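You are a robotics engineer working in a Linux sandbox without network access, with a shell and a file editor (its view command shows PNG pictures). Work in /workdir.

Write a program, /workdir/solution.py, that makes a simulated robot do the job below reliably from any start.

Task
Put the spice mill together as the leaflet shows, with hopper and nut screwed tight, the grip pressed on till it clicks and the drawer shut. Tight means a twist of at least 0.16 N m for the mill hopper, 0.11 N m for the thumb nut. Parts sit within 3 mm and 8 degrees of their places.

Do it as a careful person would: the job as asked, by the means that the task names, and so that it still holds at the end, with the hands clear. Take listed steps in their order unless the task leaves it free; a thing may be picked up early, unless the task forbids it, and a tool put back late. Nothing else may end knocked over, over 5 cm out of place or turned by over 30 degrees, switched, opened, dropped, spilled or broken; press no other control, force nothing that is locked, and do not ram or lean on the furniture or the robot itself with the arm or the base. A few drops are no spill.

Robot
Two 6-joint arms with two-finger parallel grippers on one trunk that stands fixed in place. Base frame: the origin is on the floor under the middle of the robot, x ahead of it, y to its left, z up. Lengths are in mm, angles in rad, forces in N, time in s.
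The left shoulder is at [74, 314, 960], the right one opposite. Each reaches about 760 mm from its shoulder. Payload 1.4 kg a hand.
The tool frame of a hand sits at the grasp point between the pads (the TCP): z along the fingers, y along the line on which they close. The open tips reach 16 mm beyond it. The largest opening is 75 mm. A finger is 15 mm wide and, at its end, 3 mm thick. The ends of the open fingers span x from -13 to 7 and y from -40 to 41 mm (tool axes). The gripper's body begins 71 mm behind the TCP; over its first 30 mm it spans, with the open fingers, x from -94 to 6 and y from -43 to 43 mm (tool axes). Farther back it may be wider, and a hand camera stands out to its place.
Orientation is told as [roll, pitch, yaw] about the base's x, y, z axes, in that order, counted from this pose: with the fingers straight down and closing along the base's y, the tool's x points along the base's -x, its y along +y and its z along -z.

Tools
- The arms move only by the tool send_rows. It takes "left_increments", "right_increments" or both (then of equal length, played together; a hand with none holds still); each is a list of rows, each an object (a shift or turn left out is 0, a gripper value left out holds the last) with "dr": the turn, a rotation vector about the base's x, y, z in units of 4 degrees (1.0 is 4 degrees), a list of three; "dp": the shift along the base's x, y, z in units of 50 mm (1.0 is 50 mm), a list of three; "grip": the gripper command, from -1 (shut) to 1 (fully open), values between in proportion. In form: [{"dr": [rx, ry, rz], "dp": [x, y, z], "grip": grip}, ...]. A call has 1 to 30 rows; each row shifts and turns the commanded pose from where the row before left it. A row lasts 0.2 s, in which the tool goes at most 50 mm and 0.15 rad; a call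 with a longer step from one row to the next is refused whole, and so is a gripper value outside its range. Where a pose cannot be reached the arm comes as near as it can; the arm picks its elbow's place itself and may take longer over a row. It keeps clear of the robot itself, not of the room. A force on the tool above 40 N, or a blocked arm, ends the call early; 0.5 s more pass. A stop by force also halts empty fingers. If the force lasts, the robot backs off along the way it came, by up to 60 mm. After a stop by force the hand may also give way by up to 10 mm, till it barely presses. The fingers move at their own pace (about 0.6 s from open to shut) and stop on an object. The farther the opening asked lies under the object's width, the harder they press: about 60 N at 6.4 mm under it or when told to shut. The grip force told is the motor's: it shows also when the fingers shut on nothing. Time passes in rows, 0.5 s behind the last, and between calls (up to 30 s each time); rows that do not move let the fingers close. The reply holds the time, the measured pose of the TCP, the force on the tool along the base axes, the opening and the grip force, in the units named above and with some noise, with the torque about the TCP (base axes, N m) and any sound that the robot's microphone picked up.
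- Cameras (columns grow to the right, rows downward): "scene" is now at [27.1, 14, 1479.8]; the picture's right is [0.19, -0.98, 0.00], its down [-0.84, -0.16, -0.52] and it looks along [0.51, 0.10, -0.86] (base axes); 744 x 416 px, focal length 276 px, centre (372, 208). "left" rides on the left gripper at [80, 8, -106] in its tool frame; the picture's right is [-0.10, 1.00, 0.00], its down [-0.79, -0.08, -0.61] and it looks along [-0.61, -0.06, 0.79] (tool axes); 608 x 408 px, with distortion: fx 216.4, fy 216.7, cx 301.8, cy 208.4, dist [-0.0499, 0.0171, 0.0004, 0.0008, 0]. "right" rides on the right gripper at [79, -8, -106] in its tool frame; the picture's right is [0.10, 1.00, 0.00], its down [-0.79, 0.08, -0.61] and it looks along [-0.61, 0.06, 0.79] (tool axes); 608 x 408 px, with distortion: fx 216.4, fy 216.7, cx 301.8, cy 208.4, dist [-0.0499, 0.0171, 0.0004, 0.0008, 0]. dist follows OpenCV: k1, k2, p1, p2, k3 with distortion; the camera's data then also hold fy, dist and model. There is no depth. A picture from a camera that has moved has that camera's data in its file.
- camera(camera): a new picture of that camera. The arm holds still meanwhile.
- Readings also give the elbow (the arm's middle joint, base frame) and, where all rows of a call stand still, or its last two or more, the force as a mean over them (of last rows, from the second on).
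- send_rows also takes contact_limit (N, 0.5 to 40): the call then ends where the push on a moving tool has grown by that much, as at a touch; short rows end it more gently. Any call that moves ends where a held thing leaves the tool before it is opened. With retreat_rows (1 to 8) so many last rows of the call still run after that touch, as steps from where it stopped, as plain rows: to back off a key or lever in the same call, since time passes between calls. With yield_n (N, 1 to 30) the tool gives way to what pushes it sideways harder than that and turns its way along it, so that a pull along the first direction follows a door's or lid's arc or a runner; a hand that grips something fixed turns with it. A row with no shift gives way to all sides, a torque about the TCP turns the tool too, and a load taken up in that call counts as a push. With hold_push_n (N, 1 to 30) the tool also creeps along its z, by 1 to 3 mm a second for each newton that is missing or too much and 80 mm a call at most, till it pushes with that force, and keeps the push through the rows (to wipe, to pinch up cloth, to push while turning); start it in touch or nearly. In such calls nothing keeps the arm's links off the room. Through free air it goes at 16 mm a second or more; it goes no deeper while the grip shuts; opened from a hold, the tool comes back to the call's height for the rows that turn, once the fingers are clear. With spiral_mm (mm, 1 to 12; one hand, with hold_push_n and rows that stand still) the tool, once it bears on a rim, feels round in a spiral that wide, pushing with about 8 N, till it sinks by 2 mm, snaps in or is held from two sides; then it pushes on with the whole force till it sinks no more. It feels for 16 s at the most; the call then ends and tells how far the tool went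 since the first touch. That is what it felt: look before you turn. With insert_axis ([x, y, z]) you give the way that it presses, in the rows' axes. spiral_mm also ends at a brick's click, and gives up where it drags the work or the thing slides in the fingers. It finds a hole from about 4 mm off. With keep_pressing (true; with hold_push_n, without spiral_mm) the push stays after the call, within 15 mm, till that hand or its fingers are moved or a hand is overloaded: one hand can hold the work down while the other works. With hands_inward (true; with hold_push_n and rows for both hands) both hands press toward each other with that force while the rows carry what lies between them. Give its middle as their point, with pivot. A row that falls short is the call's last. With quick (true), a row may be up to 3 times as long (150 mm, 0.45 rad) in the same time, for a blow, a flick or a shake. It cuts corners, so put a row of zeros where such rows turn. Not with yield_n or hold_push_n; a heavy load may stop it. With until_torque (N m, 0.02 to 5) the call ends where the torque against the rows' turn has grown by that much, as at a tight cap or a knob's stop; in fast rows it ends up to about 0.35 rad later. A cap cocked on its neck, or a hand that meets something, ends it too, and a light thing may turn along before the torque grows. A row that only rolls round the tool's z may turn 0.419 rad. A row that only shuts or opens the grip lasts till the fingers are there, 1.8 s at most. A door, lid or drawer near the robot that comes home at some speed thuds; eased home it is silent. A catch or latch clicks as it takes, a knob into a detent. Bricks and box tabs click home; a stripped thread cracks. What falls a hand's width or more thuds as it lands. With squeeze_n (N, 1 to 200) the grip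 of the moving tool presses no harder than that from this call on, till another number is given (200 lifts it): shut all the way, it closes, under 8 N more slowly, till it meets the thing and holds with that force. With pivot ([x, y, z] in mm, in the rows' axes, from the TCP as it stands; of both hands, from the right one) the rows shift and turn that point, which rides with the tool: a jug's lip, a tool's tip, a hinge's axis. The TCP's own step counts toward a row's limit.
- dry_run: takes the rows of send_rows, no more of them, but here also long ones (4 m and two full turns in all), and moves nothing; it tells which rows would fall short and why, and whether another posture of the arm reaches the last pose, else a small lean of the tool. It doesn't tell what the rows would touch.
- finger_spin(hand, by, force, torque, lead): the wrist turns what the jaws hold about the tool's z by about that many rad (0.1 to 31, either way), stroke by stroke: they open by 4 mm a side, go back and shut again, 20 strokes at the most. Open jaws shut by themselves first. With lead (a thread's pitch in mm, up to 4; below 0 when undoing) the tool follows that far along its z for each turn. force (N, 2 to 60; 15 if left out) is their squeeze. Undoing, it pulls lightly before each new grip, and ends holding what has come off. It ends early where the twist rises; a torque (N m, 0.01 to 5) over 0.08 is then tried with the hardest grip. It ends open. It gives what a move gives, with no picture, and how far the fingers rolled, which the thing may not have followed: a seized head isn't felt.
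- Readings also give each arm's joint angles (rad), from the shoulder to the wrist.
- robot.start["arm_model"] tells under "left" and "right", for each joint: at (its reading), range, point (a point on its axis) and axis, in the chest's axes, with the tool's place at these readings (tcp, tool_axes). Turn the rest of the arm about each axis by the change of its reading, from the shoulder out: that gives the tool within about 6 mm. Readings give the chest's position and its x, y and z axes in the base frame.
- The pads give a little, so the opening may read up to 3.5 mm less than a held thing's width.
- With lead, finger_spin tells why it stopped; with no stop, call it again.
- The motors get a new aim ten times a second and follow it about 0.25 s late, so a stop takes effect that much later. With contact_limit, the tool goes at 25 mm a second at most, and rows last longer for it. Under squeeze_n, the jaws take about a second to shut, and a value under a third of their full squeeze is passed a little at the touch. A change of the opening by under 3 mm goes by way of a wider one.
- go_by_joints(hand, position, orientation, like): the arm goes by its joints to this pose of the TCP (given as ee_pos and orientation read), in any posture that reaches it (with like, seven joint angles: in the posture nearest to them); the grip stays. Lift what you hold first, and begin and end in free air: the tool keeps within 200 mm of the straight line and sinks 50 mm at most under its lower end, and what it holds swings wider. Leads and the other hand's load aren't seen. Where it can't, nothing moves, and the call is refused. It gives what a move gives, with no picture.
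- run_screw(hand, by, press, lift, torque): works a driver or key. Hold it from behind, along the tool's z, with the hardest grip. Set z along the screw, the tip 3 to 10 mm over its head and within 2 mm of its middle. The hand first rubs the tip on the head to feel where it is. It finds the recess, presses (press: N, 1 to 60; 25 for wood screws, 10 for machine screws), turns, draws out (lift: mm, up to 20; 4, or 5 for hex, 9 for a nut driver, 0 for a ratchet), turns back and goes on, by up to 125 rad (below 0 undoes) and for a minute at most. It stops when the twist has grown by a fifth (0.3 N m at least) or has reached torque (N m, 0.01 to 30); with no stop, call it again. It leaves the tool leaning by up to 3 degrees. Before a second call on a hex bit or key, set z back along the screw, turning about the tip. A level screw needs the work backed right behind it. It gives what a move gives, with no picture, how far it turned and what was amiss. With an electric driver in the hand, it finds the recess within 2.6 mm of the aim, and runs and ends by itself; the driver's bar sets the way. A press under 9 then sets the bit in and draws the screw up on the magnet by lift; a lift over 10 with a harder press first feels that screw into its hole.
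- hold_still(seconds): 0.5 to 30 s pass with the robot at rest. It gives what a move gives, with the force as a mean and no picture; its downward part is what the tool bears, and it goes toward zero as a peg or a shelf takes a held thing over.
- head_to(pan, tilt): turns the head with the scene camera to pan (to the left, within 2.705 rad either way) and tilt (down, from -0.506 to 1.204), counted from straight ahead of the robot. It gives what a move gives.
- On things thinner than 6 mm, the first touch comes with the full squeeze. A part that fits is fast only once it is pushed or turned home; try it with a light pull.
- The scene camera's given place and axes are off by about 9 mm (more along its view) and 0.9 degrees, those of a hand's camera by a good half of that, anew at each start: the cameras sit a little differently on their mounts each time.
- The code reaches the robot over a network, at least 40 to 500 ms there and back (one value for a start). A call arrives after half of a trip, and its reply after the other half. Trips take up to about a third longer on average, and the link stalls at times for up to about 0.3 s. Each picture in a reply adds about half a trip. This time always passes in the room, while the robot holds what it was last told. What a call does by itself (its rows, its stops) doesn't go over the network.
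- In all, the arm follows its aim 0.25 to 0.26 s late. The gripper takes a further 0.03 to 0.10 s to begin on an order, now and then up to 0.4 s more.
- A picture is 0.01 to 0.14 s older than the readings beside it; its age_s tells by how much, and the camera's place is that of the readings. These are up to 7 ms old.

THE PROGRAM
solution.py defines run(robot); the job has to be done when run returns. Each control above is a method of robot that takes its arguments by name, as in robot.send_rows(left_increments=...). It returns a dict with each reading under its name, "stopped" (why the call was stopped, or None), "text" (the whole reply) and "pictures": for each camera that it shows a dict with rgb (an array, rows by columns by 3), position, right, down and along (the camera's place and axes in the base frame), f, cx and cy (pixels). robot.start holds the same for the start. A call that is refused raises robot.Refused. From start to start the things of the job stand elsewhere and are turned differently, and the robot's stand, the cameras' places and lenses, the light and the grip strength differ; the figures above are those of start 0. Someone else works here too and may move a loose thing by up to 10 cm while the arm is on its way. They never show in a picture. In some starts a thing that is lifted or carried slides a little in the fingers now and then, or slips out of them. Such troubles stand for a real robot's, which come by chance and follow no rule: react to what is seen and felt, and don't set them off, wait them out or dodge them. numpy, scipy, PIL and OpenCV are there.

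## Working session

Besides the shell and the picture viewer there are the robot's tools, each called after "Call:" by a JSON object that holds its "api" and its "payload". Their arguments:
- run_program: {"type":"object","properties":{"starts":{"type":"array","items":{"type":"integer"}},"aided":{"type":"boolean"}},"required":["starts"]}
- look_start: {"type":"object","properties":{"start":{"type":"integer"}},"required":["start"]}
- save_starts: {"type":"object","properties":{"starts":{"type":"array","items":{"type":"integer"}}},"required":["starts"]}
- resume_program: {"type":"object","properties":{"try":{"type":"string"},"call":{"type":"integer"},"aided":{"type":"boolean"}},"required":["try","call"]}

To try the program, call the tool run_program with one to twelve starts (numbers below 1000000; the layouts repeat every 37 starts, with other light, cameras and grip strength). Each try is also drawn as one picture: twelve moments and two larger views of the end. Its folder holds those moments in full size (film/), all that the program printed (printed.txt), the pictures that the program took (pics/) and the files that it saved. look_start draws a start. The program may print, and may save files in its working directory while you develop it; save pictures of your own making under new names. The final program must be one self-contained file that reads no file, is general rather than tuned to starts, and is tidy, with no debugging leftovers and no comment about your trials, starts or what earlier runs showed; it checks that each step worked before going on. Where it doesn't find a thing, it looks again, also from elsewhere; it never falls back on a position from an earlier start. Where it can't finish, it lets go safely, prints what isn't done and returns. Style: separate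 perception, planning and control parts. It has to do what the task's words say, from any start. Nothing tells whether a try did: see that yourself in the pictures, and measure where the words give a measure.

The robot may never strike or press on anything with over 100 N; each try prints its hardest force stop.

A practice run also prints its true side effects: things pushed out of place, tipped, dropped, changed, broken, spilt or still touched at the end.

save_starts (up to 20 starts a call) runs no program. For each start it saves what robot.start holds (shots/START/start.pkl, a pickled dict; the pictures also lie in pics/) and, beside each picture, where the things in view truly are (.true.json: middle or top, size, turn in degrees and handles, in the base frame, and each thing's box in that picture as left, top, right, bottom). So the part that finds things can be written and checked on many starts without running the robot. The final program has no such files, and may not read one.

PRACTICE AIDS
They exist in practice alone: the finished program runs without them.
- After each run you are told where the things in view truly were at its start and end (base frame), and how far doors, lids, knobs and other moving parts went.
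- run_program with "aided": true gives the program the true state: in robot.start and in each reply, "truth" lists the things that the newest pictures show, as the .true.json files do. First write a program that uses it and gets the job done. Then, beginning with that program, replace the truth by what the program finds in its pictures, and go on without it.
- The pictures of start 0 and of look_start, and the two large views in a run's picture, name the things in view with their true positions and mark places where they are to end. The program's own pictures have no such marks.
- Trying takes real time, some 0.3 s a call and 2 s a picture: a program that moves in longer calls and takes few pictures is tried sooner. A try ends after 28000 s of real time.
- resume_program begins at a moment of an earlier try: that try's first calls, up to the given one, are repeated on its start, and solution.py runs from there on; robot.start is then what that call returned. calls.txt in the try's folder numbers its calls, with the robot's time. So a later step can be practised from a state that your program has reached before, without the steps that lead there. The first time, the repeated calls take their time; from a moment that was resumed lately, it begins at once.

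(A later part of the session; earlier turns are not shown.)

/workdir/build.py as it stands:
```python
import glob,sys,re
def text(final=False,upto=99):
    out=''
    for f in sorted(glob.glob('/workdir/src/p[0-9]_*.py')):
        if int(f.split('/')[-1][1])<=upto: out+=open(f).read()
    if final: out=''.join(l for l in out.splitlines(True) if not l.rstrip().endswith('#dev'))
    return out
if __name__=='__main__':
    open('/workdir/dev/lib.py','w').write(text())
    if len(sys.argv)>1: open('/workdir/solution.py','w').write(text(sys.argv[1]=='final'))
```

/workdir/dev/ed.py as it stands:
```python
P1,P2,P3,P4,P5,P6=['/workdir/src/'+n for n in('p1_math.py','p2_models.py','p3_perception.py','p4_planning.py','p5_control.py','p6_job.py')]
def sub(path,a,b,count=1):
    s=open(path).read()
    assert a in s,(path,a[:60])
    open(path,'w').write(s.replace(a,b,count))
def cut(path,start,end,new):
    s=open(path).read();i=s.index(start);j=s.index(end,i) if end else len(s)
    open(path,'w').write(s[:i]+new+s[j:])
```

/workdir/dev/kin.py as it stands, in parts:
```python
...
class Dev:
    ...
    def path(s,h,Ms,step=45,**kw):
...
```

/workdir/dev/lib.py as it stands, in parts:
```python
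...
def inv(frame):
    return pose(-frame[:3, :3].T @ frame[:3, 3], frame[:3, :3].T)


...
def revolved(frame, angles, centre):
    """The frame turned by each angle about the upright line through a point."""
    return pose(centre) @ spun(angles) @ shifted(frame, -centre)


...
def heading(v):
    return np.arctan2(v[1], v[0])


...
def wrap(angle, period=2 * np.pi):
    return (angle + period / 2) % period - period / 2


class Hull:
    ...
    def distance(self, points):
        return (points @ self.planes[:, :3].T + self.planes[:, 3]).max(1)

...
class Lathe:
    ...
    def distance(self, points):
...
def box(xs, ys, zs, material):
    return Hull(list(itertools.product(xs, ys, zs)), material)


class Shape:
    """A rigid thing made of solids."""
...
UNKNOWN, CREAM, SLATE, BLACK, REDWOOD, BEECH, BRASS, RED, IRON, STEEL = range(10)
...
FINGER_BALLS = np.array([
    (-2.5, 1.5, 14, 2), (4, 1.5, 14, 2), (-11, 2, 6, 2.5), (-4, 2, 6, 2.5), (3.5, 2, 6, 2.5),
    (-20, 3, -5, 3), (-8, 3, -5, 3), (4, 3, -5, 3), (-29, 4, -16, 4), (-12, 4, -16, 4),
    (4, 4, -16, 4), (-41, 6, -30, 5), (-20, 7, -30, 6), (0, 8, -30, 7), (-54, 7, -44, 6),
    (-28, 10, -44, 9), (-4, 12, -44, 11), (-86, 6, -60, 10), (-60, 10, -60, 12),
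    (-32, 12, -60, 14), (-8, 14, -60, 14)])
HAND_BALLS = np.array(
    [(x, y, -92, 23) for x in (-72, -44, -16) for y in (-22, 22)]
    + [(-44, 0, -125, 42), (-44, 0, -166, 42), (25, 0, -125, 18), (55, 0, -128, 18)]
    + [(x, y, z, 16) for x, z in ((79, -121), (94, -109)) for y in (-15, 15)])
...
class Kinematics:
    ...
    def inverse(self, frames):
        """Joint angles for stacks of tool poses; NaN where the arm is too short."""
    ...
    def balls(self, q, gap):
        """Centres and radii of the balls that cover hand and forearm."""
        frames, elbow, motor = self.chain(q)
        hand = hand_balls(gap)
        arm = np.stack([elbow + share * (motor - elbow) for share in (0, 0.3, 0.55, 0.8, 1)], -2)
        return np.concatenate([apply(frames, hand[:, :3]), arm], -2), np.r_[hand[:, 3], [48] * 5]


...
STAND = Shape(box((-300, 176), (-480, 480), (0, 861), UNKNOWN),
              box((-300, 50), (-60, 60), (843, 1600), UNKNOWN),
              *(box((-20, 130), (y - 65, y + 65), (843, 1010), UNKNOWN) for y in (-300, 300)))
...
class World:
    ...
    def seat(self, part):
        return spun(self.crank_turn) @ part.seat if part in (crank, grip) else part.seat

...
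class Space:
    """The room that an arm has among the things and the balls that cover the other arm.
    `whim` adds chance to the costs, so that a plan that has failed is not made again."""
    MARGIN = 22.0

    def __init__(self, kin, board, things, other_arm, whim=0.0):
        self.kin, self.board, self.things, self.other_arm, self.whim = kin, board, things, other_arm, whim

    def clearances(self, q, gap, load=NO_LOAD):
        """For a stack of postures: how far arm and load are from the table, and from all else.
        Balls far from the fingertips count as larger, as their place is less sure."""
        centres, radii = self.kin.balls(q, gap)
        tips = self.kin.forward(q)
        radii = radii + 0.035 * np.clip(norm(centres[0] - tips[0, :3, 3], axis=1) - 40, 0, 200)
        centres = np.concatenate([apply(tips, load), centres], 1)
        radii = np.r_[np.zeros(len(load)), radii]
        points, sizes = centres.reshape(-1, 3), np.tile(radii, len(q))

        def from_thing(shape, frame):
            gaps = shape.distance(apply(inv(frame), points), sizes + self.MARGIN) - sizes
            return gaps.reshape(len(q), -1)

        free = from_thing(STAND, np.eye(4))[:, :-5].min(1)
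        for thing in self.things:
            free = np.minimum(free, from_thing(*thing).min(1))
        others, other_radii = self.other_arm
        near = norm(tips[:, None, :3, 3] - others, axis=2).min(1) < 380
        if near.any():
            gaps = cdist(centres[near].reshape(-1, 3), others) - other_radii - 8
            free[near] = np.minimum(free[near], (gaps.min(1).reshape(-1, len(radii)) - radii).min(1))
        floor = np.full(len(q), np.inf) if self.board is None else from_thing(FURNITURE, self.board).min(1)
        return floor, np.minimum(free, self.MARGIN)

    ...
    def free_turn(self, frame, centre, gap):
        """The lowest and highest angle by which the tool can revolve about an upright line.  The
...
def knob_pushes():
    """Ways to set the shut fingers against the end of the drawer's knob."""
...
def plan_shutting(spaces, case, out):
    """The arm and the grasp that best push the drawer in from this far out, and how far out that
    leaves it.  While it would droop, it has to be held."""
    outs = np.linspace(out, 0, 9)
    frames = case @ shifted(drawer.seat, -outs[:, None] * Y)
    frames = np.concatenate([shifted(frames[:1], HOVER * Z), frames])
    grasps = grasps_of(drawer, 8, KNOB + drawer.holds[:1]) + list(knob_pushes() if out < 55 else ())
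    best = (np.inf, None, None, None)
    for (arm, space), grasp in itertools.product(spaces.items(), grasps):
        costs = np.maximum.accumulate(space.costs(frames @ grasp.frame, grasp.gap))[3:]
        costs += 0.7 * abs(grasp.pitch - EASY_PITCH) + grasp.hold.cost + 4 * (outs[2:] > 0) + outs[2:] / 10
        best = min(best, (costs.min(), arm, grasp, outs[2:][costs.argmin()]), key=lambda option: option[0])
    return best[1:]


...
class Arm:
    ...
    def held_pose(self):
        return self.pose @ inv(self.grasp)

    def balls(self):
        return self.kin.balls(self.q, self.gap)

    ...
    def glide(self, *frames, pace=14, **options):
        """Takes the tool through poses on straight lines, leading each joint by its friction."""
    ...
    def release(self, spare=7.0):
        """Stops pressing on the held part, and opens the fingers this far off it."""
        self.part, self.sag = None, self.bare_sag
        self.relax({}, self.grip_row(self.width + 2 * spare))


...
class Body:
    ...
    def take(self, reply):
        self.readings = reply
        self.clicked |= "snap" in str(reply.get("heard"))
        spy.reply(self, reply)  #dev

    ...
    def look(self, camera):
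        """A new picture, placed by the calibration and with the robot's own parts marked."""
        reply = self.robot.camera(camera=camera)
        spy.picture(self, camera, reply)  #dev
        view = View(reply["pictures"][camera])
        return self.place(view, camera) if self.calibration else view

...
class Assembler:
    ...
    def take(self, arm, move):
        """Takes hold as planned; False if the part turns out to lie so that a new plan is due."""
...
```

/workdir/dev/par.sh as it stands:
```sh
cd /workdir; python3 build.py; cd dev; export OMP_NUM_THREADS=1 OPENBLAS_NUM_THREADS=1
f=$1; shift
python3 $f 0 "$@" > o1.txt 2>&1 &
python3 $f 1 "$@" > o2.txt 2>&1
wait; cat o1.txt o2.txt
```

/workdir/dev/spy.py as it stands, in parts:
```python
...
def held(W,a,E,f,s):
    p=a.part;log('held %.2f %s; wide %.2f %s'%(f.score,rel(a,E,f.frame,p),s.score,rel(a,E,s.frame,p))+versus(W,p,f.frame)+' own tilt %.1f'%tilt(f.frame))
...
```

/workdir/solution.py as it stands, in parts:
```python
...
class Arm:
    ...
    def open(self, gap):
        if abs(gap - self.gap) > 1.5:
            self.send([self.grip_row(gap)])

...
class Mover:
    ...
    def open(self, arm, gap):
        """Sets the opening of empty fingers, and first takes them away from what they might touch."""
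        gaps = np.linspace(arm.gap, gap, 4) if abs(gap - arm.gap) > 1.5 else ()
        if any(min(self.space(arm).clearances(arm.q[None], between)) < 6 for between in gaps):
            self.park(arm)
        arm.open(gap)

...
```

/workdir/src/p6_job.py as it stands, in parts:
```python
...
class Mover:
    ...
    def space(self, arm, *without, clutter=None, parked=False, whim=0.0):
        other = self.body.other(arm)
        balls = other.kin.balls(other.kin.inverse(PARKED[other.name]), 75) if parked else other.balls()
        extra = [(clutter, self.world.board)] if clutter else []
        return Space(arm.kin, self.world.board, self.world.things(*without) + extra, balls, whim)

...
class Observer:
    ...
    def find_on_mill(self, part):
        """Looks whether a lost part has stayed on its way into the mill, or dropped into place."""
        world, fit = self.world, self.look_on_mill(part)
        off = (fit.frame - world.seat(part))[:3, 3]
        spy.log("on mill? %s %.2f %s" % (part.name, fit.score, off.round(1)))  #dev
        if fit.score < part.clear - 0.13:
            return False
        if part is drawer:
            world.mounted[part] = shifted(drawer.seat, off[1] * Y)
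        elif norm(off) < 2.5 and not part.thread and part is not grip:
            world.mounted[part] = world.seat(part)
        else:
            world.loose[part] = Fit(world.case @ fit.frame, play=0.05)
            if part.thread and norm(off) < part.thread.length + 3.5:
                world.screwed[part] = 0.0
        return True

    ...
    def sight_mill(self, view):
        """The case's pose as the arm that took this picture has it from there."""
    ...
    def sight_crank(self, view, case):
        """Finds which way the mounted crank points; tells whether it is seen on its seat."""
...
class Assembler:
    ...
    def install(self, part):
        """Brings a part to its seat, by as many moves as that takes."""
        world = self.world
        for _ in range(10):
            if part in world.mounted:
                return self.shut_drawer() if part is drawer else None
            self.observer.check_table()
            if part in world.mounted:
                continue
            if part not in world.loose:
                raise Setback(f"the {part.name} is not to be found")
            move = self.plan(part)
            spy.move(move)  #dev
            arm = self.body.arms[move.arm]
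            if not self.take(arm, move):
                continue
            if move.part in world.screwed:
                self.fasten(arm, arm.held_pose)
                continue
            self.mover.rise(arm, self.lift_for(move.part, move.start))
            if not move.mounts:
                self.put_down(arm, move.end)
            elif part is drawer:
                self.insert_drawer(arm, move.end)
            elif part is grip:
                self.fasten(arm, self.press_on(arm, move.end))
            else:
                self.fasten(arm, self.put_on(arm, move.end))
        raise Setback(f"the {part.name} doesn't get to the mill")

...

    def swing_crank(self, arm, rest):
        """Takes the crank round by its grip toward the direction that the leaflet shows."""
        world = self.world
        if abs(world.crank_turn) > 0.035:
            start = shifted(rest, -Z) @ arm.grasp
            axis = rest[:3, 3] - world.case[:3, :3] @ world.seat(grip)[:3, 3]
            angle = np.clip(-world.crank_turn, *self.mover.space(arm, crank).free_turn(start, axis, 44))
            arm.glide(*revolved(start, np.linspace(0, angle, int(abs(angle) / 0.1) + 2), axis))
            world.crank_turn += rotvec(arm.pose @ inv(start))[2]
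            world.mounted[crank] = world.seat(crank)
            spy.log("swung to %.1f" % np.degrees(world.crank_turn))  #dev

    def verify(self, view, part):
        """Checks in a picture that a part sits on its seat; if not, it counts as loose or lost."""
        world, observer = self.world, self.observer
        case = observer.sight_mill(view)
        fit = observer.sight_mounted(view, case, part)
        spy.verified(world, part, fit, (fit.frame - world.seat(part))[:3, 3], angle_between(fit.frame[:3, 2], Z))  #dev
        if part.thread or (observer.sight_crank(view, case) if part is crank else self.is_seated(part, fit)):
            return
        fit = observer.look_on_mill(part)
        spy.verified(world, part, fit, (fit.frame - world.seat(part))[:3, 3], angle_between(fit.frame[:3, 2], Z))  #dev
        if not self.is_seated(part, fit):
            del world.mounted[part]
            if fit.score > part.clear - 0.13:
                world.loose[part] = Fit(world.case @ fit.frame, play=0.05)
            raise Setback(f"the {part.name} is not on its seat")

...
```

```bash
cd /workdir/dev; cat > /tmp/t4.py <<'E'
import sys,io,contextlib; sys.path.insert(0,'/workdir/dev')
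with contextlib.redirect_stdout(io.StringIO()): from t_probe import *
st=Shape(box((-300, 176), (-480, 480), (0, 861), UNKNOWN),*STAND.solids[1:])
R=collections.defaultdict(list)
for o in S:
    B=o[4];c,rad=KR.balls(KR.inverse(B)[None],o[5]);c=c[0]
    d=(st.distance(c,200)-rad)[:-5];i=d.argmin();i2=i if i>41 else i%21
    R[i2].append(round(d[i]))
H=np.vstack([FINGER_BALLS,FINGER_BALLS,HAND_BALLS])
for k in sorted(R): print(k,H[k],sorted(R[k]))
print(len(S),len(OK))
for o in S:
    B=o[4];yaw=np.degrees(heading(-B[:3,0]));p=np.degrees(np.arctan2(-B[2,0],-B[2,2]))
    if abs(yaw)<30 and B[2,3]<825:
        c,rad=KR.balls(KR.inverse(B)[None],o[5]);c=c[0];d=(st.distance(c,200)-rad)[:-5];print(B[:3,3],'yaw %.0f pitch %.0f gap %.0f'%(yaw,p,o[5]),d.argmin(),'%.1f'%d.min(),c[d.argmin()])
E
python3 /tmp/t4.py
```

```text
0 [-2.5  1.5 14.   2. ] [-7, -6, -5, -3, -3, -3, -2, -1, -1, 0, 0, 1, 1]
1 [ 4.   1.5 14.   2. ] [-12, -11, -10, -10, -9, -9, -9, -8, -8, -8, -8, -8, -6, -1, -1, 0, 0, 1, 1, 2, 2, 2, 2, 2]
5 [-20.   3.  -5.   3.] [-5]
7 [ 4.  3. -5.  3.] [-6]
8 [-29.   4. -16.   4.] [-9, -7, -6, -6, -4]
9 [-12.   4. -16.   4.] [-7]
10 [  4.   4. -16.   4.] [-8, -8]
11 [-41.   6. -30.   5.] [-8, -7, -7, -4]
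12 [-20.   7. -30.   6.] [-7]
13 [  0.   8. -30.   7.] [-10, -9, -9, -8]
14 [-54.   7. -44.   6.] [-3, -2, -1, -1, 1]
15 [-28.  10. -44.   9.] [-1]
16 [ -4.  12. -44.  11.] [-11, -8, -7, -7, -4]
17 [-86.   6. -60.  10.] [-7, -5, -5, -5, -4, -3, -3, -2, -2, -2, -1, 0, 0]
18 [-60.  10. -60.  12.] [-5, -2, -1, -1, 2]
19 [-32.  12. -60.  14.] [-7, -2]
20 [ -8.  14. -60.  14.] [-13, -12, -12, -11, -11, -10, -9, -9, -9, -8, -8, -8, -8, -7, -7, -7, -6]
42 [-72. -22. -92.  23.] [-13]
43 [-72.  22. -92.  23.] [-11, -11, -11, -10, -9, -9, -8]
44 [-44. -22. -92.  23.] [-15]
45 [-44.  22. -92.  23.] [-8, -8]
46 [-16. -22. -92.  23.] [-12, -8]
47 [-16.  22. -92.  23.] [-15]
48 [ -44.    0. -125.   42.] [-18]
52 [  79.  -15. -121.   16.] [-32, -17]
53 [  79.   15. -121.   16.] [-44, -25]
54 [  94.  -15. -109.   16.] [-23, -22, -21, -21, -21, -20, -19, -19, -19, -19, -18, -18, -18, -18, -18, -17, -17, -17, -17, -16, -16, -16, -14, -14, -14, -12, -12, -11, -11]
55 [  94.   15. -109.   16.] [-52, -44, -35, -35, -34, -31, -31, -30, -28, -26, -25, -25, -25, -24, -23, -23, -23, -22, -22, -22, -21, -21, -21, -21, -21, -20, -20, -20, -20, -20, -20, -20, -19, -19, -19, -19, -19, -19, -18, -18, -18, -18, -18, -18, -18, -18, -18, -17, -16, -14, -13, -11, -11]
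205 119
[312.6   8.5 821.9] yaw 21 pitch 42 gap 75 55 -17.9 [174.1 -30.  839. ]
[239.9  73.2 770. ] yaw -28 pitch 9 gap 75 54 -15.7 [133.2 108.3 861.3]
[ 189.8 -331.1  822.1] yaw 15 pitch 4 gap 75 53 -44.4 [ 101.6 -335.7  937.4]
[ 188.3 -302.9  805.5] yaw 17 pitch 2 gap 75 55 -51.9 [  94.1 -328.6  912.3]
[ 199.1 -310.8  822. ] yaw 8 pitch -10 gap 75 55 -21.6 [ 124.4 -310.3  946. ]
[ 278.9 -159.   811. ] yaw -23 pitch 30 gap 75 55 -20.4 [166.  -80.7 856.6]
[ 187.3 -258.6  803.6] yaw -17 pitch -3 gap 75 52 -31.5 [ 113.8 -250.5  928.6]
[236.7 -69.8 771. ] yaw -18 pitch 10 gap 75 54 -18.3 [121.9 -61.9 858.7]
[266.1  17.1 753. ] yaw 15 pitch 2 gap 75 55 -24.0 [162.   27.2 853. ]
[ 210.3 -115.3  802. ] yaw 11 pitch 26 gap 75 55 -18.7 [  77.2 -121.7  858.3]
[ 253.7 -203.2  777. ] yaw -14 pitch 13 gap 75 55 -19.2 [ 152.6 -138.5  857.8]
[ 275.5 -137.2  795. ] yaw 4 pitch 23 gap 75 55 -18.3 [ 145.8 -130.   858.7]
[264.9 -35.  786. ] yaw -16 pitch 19 gap 30 55 -17.9 [151.2  16.5 859.1]
[ 319.4 -258.2  788.1] yaw 2 pitch 38 gap 30 55 -13.5 [ 178.5 -269.1  819. ]
[ 277.3 -219.1  771.9] yaw -4 pitch 13 gap 30 54 -21.0 [ 160.4 -233.3  856. ]
[214.7 -95.3 783. ] yaw -29 pitch 16 gap 30 55 -20.6 [130.1  -3.6 856.4]
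[317.3  71.5 800.4] yaw 22 pitch 46 gap 30 55 -15.8 [176.2  40.  806.4]
[ 225.2 -303.   812.8] yaw 9 pitch 5 gap 30 55 -24.6 [ 121.4 -304.   913.7]
[ 323.3 -152.7  809.7] yaw 15 pitch 48 gap 30 55 -13.3 [ 178.7 -157.9  811.7]
[ 270.9 -337.   761.5] yaw 13 pitch 10 gap 30 55 -23.2 [ 163.7 -367.5  853.8]
[ 324.  -191.8  805.1] yaw 1 pitch 40 gap 30 55 -10.5 [ 181.5 -182.2  828.1]
[ 272.4 -257.9  764.6] yaw 2 pitch 9 gap 30 55 -20.5 [ 161.8 -241.4  856.5]
[183.   15.3 807.3] yaw 27 pitch -11 gap 30 1 -8.5 [169.5  27.8 795.4]
[252.7  21.9 785. ] yaw -23 pitch 17 gap 30 55 -18.3 [154.2  98.1 858.7]
[225.2 110.1 789. ] yaw -14 pitch 20 gap 30 54 -18.9 [ 98.4 119.4 858.1]
[181.2  15.7 796.3] yaw 24 pitch -15 gap 30 1 -10.1 [167.9  26.1 782.4]
[312.2  47.2 765.2] yaw 3 pitch 29 gap 30 54 -13.9 [178.1  63.2 817.2]
[280.  -99.5 773. ] yaw 26 pitch 16 gap 30 55 -26.1 [ 165.  -140.2  850.9]
[323.  164.8 770. ] yaw -4 pitch 39 gap 30 54 -10.9 [181.1 149.6 794.3]
[275.7 -67.7 782. ] yaw -13 pitch 16 gap 30 54 -16.6 [154.5 -57.1 860.4]
```

```bash
cd /workdir; cat > /tmp/e4.py <<'E'
import sys; sys.path.insert(0,'/workdir/dev')
from ed import *
sub(P4,'''        free = from_thing(STAND, np.eye(4))[:, :-5].min(1)
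''','''        from_stand = from_thing(STAND, np.eye(4))[:, :-5]
        from_stand[:, -len(HAND_BALLS):] += self.STAND_RELIEF
        free = from_stand.min(1)
''')
sub(P4,'''    MARGIN = 22.0
''','''    MARGIN = 22.0
    # The robot itself keeps the hand off its stand, and needs less room there than the balls take.
    STAND_RELIEF = 13.0
''')
sub(P4,'''    leaves it.  While it would droop, it has to be held."""''','''    leaves it.  While it would droop, it is better held."""''')
sub(P4,'''list(knob_pushes() if out < 55 else ())''','''list(knob_pushes())''')
sub(P4,'''+ outs[2:] / 10
''','''+ outs[2:] / 10
        costs += 20 * (out > 55 and not grasp.gap)
''')
E
python3 /tmp/e4.py; time DR=1 bash dev/par.sh t_plan.py 2>&1 | tail -60 | cut -c1-200 | sort -n
```

```text
 0 dra:R*(p30>30 c3.5)11L(p30>30 c0.3)22 out38 l(g34 s90 p45)>0 push 5s
 1 aside:thuL*(p30>30 c3.2) dra:L(p15>15 c1.5)12 out52 l(g34 s90 p45)>0 push 2s
 2 aside:covR*(p30>30 c3.2) aside:thuL*(p30>30 c3.1) dra:R(p40>30 c0.6)12 out38 r(g34 s90 p45)>0 push 2s
 3 dra:L(p15>15 c2.8)22 out52 r(g0 s-150 p0)>0 push 2s
 4 dra:R*(p30>30 c3.6)11L(p30>30 c0.3)22 out38 l(g34 s90 p45)>0 push 3s
 5 dra:R(p30>30 c1.6)12 out38 l(g34 s90 p45)>0 push 1s
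 6 dra:R(p30>30 c0.2)12 out38 l(g34 s90 p45)>0 push 1s
 7 aside:craR*(p30>30 c3.1) dra:R*(p36>30 c4.1)12L(p30>30 c0.3)22 out38 l(g34 s90 p45)>0 push 5s
 8 aside:rinR*(p30>30 c3.2) dra:R(p30>30 c4.0)13 out64 r(g34 s90 p45)>0 push 2s
 9 aside:griR*(p30>30 c3.1) dra:R(p15>15 c0.7)11 out38 r(g34 s-90 p0)>0 push 1s
10 dra:R(p30>30 c0.3)12 out38 r(g34 s90 p45)>0 push 1s
11 dra:nR*(p24>15 c13.0)11nR(p30>30 c8.2)11 out52 r(g0 s30 p30)>0 push 5s
12 dra:L*(p30>30 c3.5)21R(p30>30 c0.4)12 out38 l(g34 s90 p45)>0 push 3s
13 dra:R(p15>15 c1.6)12 out52 l(g34 s90 p45)>0 push 1s
14 dra:L(p15>15 c1.6)22 out52 r(g34 s90 p45)>0 push 2s
15 dra:R(p30>30 c1.6)12 out38 l(g34 s90 p45)>0 push 1s
16 aside:craR*(p30>30 c3.1) dra:L(p30>30 c1.3)22 out38 l(g34 s90 p45)>0 push 3s
17 aside:colL*(p30>30 c3.5) aside:griL*(p30>30 c3.4) dra:L(p15>15 c1.6)22 out52 r(g0 s150 p30)>0 push 2s
18 dra:R(p30>30 c0.3)12 out38 l(g34 s90 p45)>0 push 1s
19 aside:griL*(p-0>0 c4.1) dra:R*(p-0>0 c5.7)12L(p15>15 c1.6)22 out52 r(g34 s-90 p0)>0 push 4s
20 aside:griL*(p30>30 c3.1) dra:R(p8>15 c3.4)12 out52 r(g34 s90 p45)>0 push 2s
21 aside:thuR*(p30>30 c3.1) dra:R(p30>30 c1.7)12 out38 l(g34 s90 p45)>0 push 2s
22 dra:L(p15>15 c1.6)22 out52 r(g34 s-107 p-15)>0 push 2s
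23 dra:R(p30>30 c1.5)12 out52 l(g34 s90 p45)>0 push 1s
24 aside:thuL*(p30>30 c3.1) dra:L(p15>15 c1.6)22 out52 l(g34 s90 p45)>0 push 2s
25 aside:colL*(p30>30 c3.1) dra:R*(p45>45 c5.7)12L(p30>30 c0.2)12 out38 r(g34 s90 p45)>0 push 3s
26 aside:griR*(p30>30 c3.1) dra:L(p-0>0 c4.8)12 out64 r(g34 s-107 p-15)>0 push 2s
27 aside:griR*(p30>30 c3.2) dra:R(p6>15 c3.2)12 out52 l(g34 s90 p45)>0 push 2s
28 dra:R(p30>30 c1.6)12 out52 l(g34 s90 p45)>0 push 2s
29 dra:L(p-0>0 c4.9)12 out64 r(g34 s-107 p-15)>0 push 2s
30 aside:covR*(p30>30 c3.5) dra:R(p30>30 c0.2)12 out38 l(g34 s90 p45)>0 push 2s
31 dra:R*(p30>30 c8.2)11L(p30>30 c0.1)22 out38 l(g34 s90 p45)>0 push 3s
32 aside:colL*(p30>30 c3.2) aside:thuL*(p30>30 c3.1) dra:R(p30>30 c1.3)12 out38 l(g34 s90 p45)>0 push 2s
33 aside:colL*(p30>30 c3.1) aside:griL*(p30>30 c3.1) dra:R(p8>0 c5.2)12 out64 l(g34 s-73 p-15)>0 push 2s
34 aside:covR*(p30>30 c3.6) dra:L(p15>15 c1.6)22 out52 r(g34 s-107 p-15)>0 push 2s
35 aside:covR*(p30>30 c3.1) dra:L(p15>15 c1.6)22 out52 r(g34 s-107 p-15)>0 push 2s
36 aside:covR*(p30>30 c3.1) dra:L(p30>30 c0.1)22 out38 r(g34 s90 p45)>0 push 2s
real	0m42.206s
user	1m18.993s
sys	0m1.862s
```

```bash
cd /workdir; cp -r src /tmp/src_bak4; python3 build.py final; grep -c 'spy' solution.py; python3 -c "import ast;ast.parse(open('solution.py').read())"
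```

```text
0
```

Call:
{"api": "run_program", "payload": {"starts": [1009,1013]}}

```text
start 1009: the program ran to its end; ended at 834 s after 460 calls; force stops 0; side effects: none; picture: runs/032_start1009/film.png
truly, at the start (base frame, mm): spice mill case middle [469.0, -40.0, 796.0], turned -90.0 degrees; spice drawer middle [426.0, -224.0, 774.0], turned -113.0 degrees; ring burr middle [465.0, 217.0, 764.0], turned 14.0 degrees; burr spindle middle [514.0, 120.0, 814.0], turned -90.0 degrees; hopper cover middle [340.0, 78.0, 762.0], turned 177.0 degrees; thrust collar middle [399.0, 330.0, 746.0], turned -91.0 degrees; mill crank middle [538.0, -302.0, 766.0], turned 153.0 degrees; mill hopper middle [342.0, 248.0, 777.0], turned -132.0 degrees; thumb nut middle [403.0, -310.0, 762.0], turned 29.0 degrees; crank grip middle [396.0, -392.0, 752.0], turned -146.0 degrees; pastry board middle [424.0, -40.0, 753.0], turned -90.0 degrees
truly, at the end (base frame, mm): spice mill case middle [470.0, -40.0, 796.0], turned -90.0 degrees; spice drawer middle [452.0, -39.0, 786.0], turned -90.0 degrees; hopper cover middle [475.0, -40.0, 885.0], turned 151.0 degrees; thrust collar middle [475.0, -41.0, 901.0], turned -143.0 degrees; mill crank middle [475.0, -76.0, 922.0], turned -90.0 degrees; mill hopper middle [475.0, -40.0, 854.0], turned -164.0 degrees; thumb nut middle [475.0, -42.0, 933.0], turned -46.0 degrees; crank grip middle [475.0, -112.0, 937.0], turned 90.0 degrees
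The spice mill is put together.

start 1013: the program ran to its end; ended at 951 s after 469 calls; force stops 0; side effects: none; picture: runs/032_start1013/film.png
truly, at the start (base frame, mm): spice mill case middle [505.0, -4.0, 796.0], turned -90.0 degrees; spice drawer middle [357.0, -110.0, 774.0], turned 150.0 degrees; ring burr middle [329.0, 282.0, 764.0], turned 43.0 degrees; burr spindle middle [550.0, 156.0, 814.0], turned -90.0 degrees; hopper cover middle [476.0, 192.0, 762.0], turned -30.0 degrees; thrust collar middle [396.0, 330.0, 754.0], turned 179.0 degrees; mill crank middle [598.0, -264.0, 766.0], turned -116.0 degrees; mill hopper middle [530.0, 284.0, 777.0], turned -58.0 degrees; thumb nut middle [444.0, -223.0, 762.0], turned -49.0 degrees; crank grip middle [372.0, -413.0, 753.0], turned -154.0 degrees; pastry board middle [460.0, -4.0, 753.0], turned -90.0 degrees
truly, at the end (base frame, mm): spice mill case middle [505.0, -5.0, 796.0], turned -90.0 degrees; spice drawer middle [487.0, -5.0, 786.0], turned -89.0 degrees; hopper cover middle [510.0, -5.0, 885.0], turned -40.0 degrees; thrust collar middle [510.0, -5.0, 901.0], turned 25.0 degrees; mill crank middle [506.0, -41.0, 921.0], turned -96.0 degrees; mill hopper middle [510.0, -5.0, 854.0], turned -95.0 degrees; thumb nut middle [510.0, -6.0, 933.0], turned -160.0 degrees; crank grip middle [502.0, -76.0, 936.0], turned -123.0 degrees
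The spice mill is put together.
```

View /workdir/runs/032_start1013/film.png

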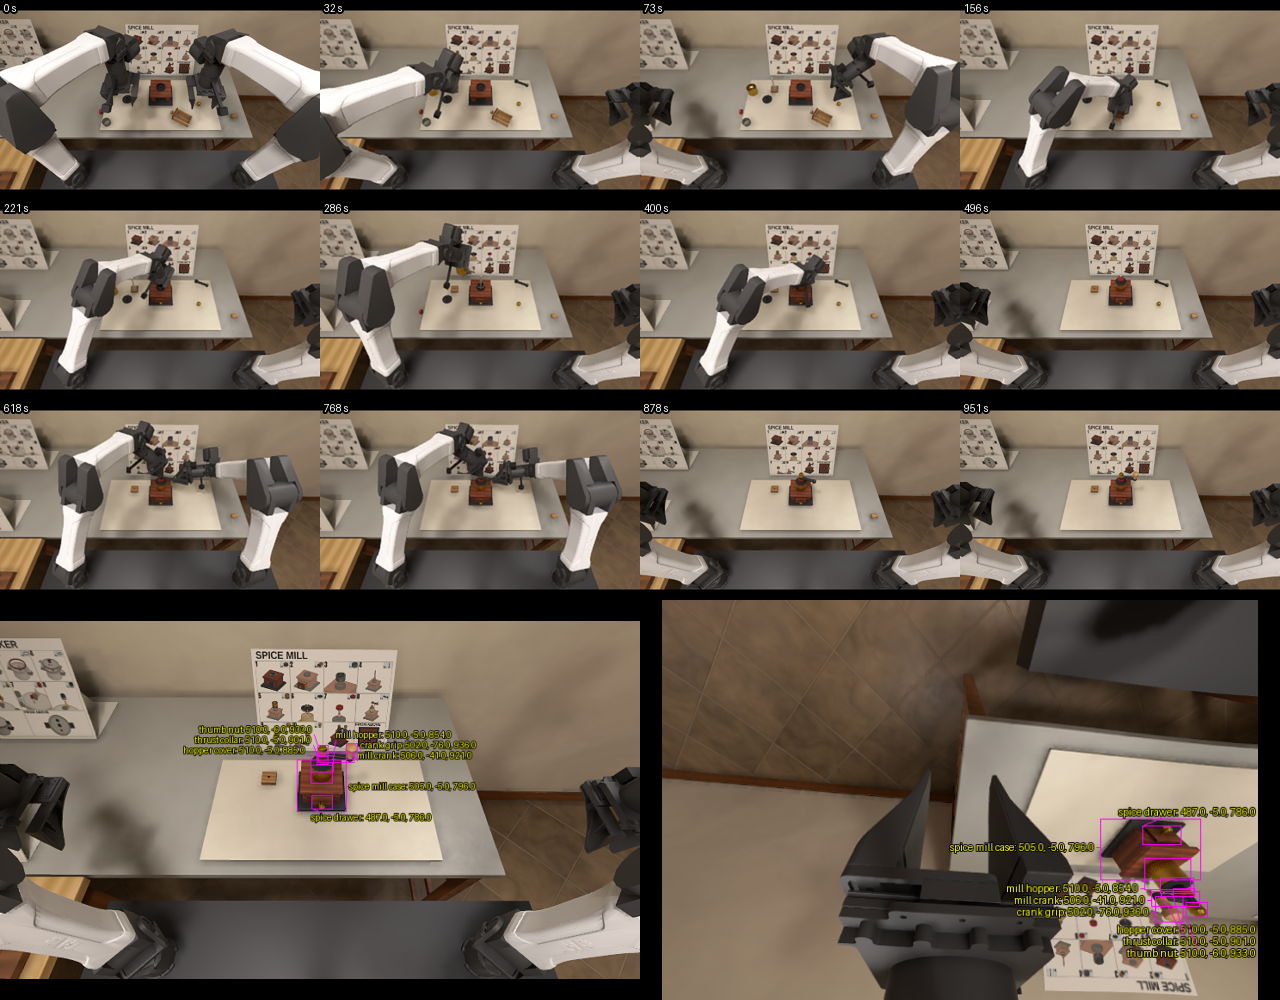

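```bash
cd /workdir; cat runs/032_start1013/printed.txt; python3 build.py dev; python3 - <<'E'
done=[3,9,13,31,32,34,37,39,43,44,46,47,48,51,54,60,62,68,75,77,79,82,85,87,88,91,97,99,103,105,114,119,120,121,122,125,128,130,133,136,143,144]
ok={3,8,9,11,17,22,23,29,33,10,14}
print([l for l in range(37) if l not in ok])
E
```

```text
The spice mill is put together.
[0, 1, 2, 4, 5, 6, 7, 12, 13, 15, 16, 18, 19, 20, 21, 24, 25, 26, 27, 28, 30, 31, 32, 34, 35, 36]
```

```bash
cd /workdir; cat > /tmp/e5.py <<'E'
import sys; sys.path.insert(0,'/workdir/dev')
from ed import *
cut(P6,'''    def swing_crank(self, arm, rest):''','''    def verify(self, view, part):''','''    def swing_crank(self, arm):
        """Takes the crank round by its grip toward the direction that the leaflet shows."""
        world = self.world
        for _ in range(3):
            view = self.body.look(arm.name)
            case = self.observer.sight_mill(view)
            self.observer.sight_crank(view, case)
            start, axis = arm.pose, case[:3, 3]
            angle = np.clip(-world.crank_turn, *self.mover.space(arm, crank).free_turn(start, axis, 44))
            if abs(angle) < 0.02:
                break
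            arm.glide(*revolved(start, np.linspace(0, angle, int(abs(angle) / 0.1) + 2)[1:], axis))
            world.crank_turn += wrap(heading(arm.held_pose[:3, 3] - axis)
                                     - heading((start @ inv(arm.grasp))[:3, 3] - axis))
            world.mounted[crank] = world.seat(crank)
            spy.log("swung to %.1f" % np.degrees(world.crank_turn))  #dev

''')
sub(P6,'''        if part is grip:
            self.swing_crank(arm, rest)
        world.mounted[part] = world.seat(part)
        arm.release()
''','''        world.mounted[part] = world.seat(part)
        if part is grip:
            self.swing_crank(arm)
        arm.release()
''')
sub(P6,'''            world.mounted[crank] = world.seat(crank)
            spy.log("swung''','''            world.mounted.update({part: world.seat(part) for part in (crank, grip)})
            spy.log("swung''')
sub(P6,'''self.mover.space(arm, crank).free_turn(start, axis, 44))''','''self.mover.space(arm, crank, grip).free_turn(start, axis, 44))''')
sub(P6,'''            start, axis = arm.pose, case[:3, 3]
''','''            world.mounted[grip] = world.seat(grip)
            start, axis = arm.pose, case[:3, 3]
''')
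E
python3 /tmp/e5.py; python3 build.py dev; python3 dev/names.py | grep -v "unused local"; sed -n '/def fasten/,/def screw/p;/def swing_crank/,/def verify/p' src/p6_job.py
```

```text
stored, never read set()
unknown attribute sum 791
lines 2652 longest 117
    def fasten(self, arm, rest):
        """Makes the held part fast where it rests on the mill, lets go of it, and checks it."""
        world, part = self.world, arm.part
        if part.thread:
            self.screw(arm, rest)
        world.mounted[part] = world.seat(part)
        if part is grip:
            self.swing_crank(arm)
        arm.release()
        view = self.body.look(arm.name)
        self.mover.rise(arm, max(35, BOARD_TOP + 205 - arm.pose[2, 3]) if spindle in world.mounted else 40)
        self.verify(view, part)

    def screw(self, arm, rest):
    def swing_crank(self, arm):
        """Takes the crank round by its grip toward the direction that the leaflet shows."""
        world = self.world
        for _ in range(3):
            view = self.body.look(arm.name)
            case = self.observer.sight_mill(view)
            self.observer.sight_crank(view, case)
            world.mounted[grip] = world.seat(grip)
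            start, axis = arm.pose, case[:3, 3]
            angle = np.clip(-world.crank_turn, *self.mover.space(arm, crank, grip).free_turn(start, axis, 44))
            if abs(angle) < 0.02:
                break
            arm.glide(*revolved(start, np.linspace(0, angle, int(abs(angle) / 0.1) + 2)[1:], axis))
            world.crank_turn += wrap(heading(arm.held_pose[:3, 3] - axis)
                                     - heading((start @ inv(arm.grasp))[:3, 3] - axis))
            world.mounted.update({part: world.seat(part) for part in (crank, grip)})
            spy.log("swung to %.1f" % np.degrees(world.crank_turn))  #dev

    def verify(self, view, part):
```

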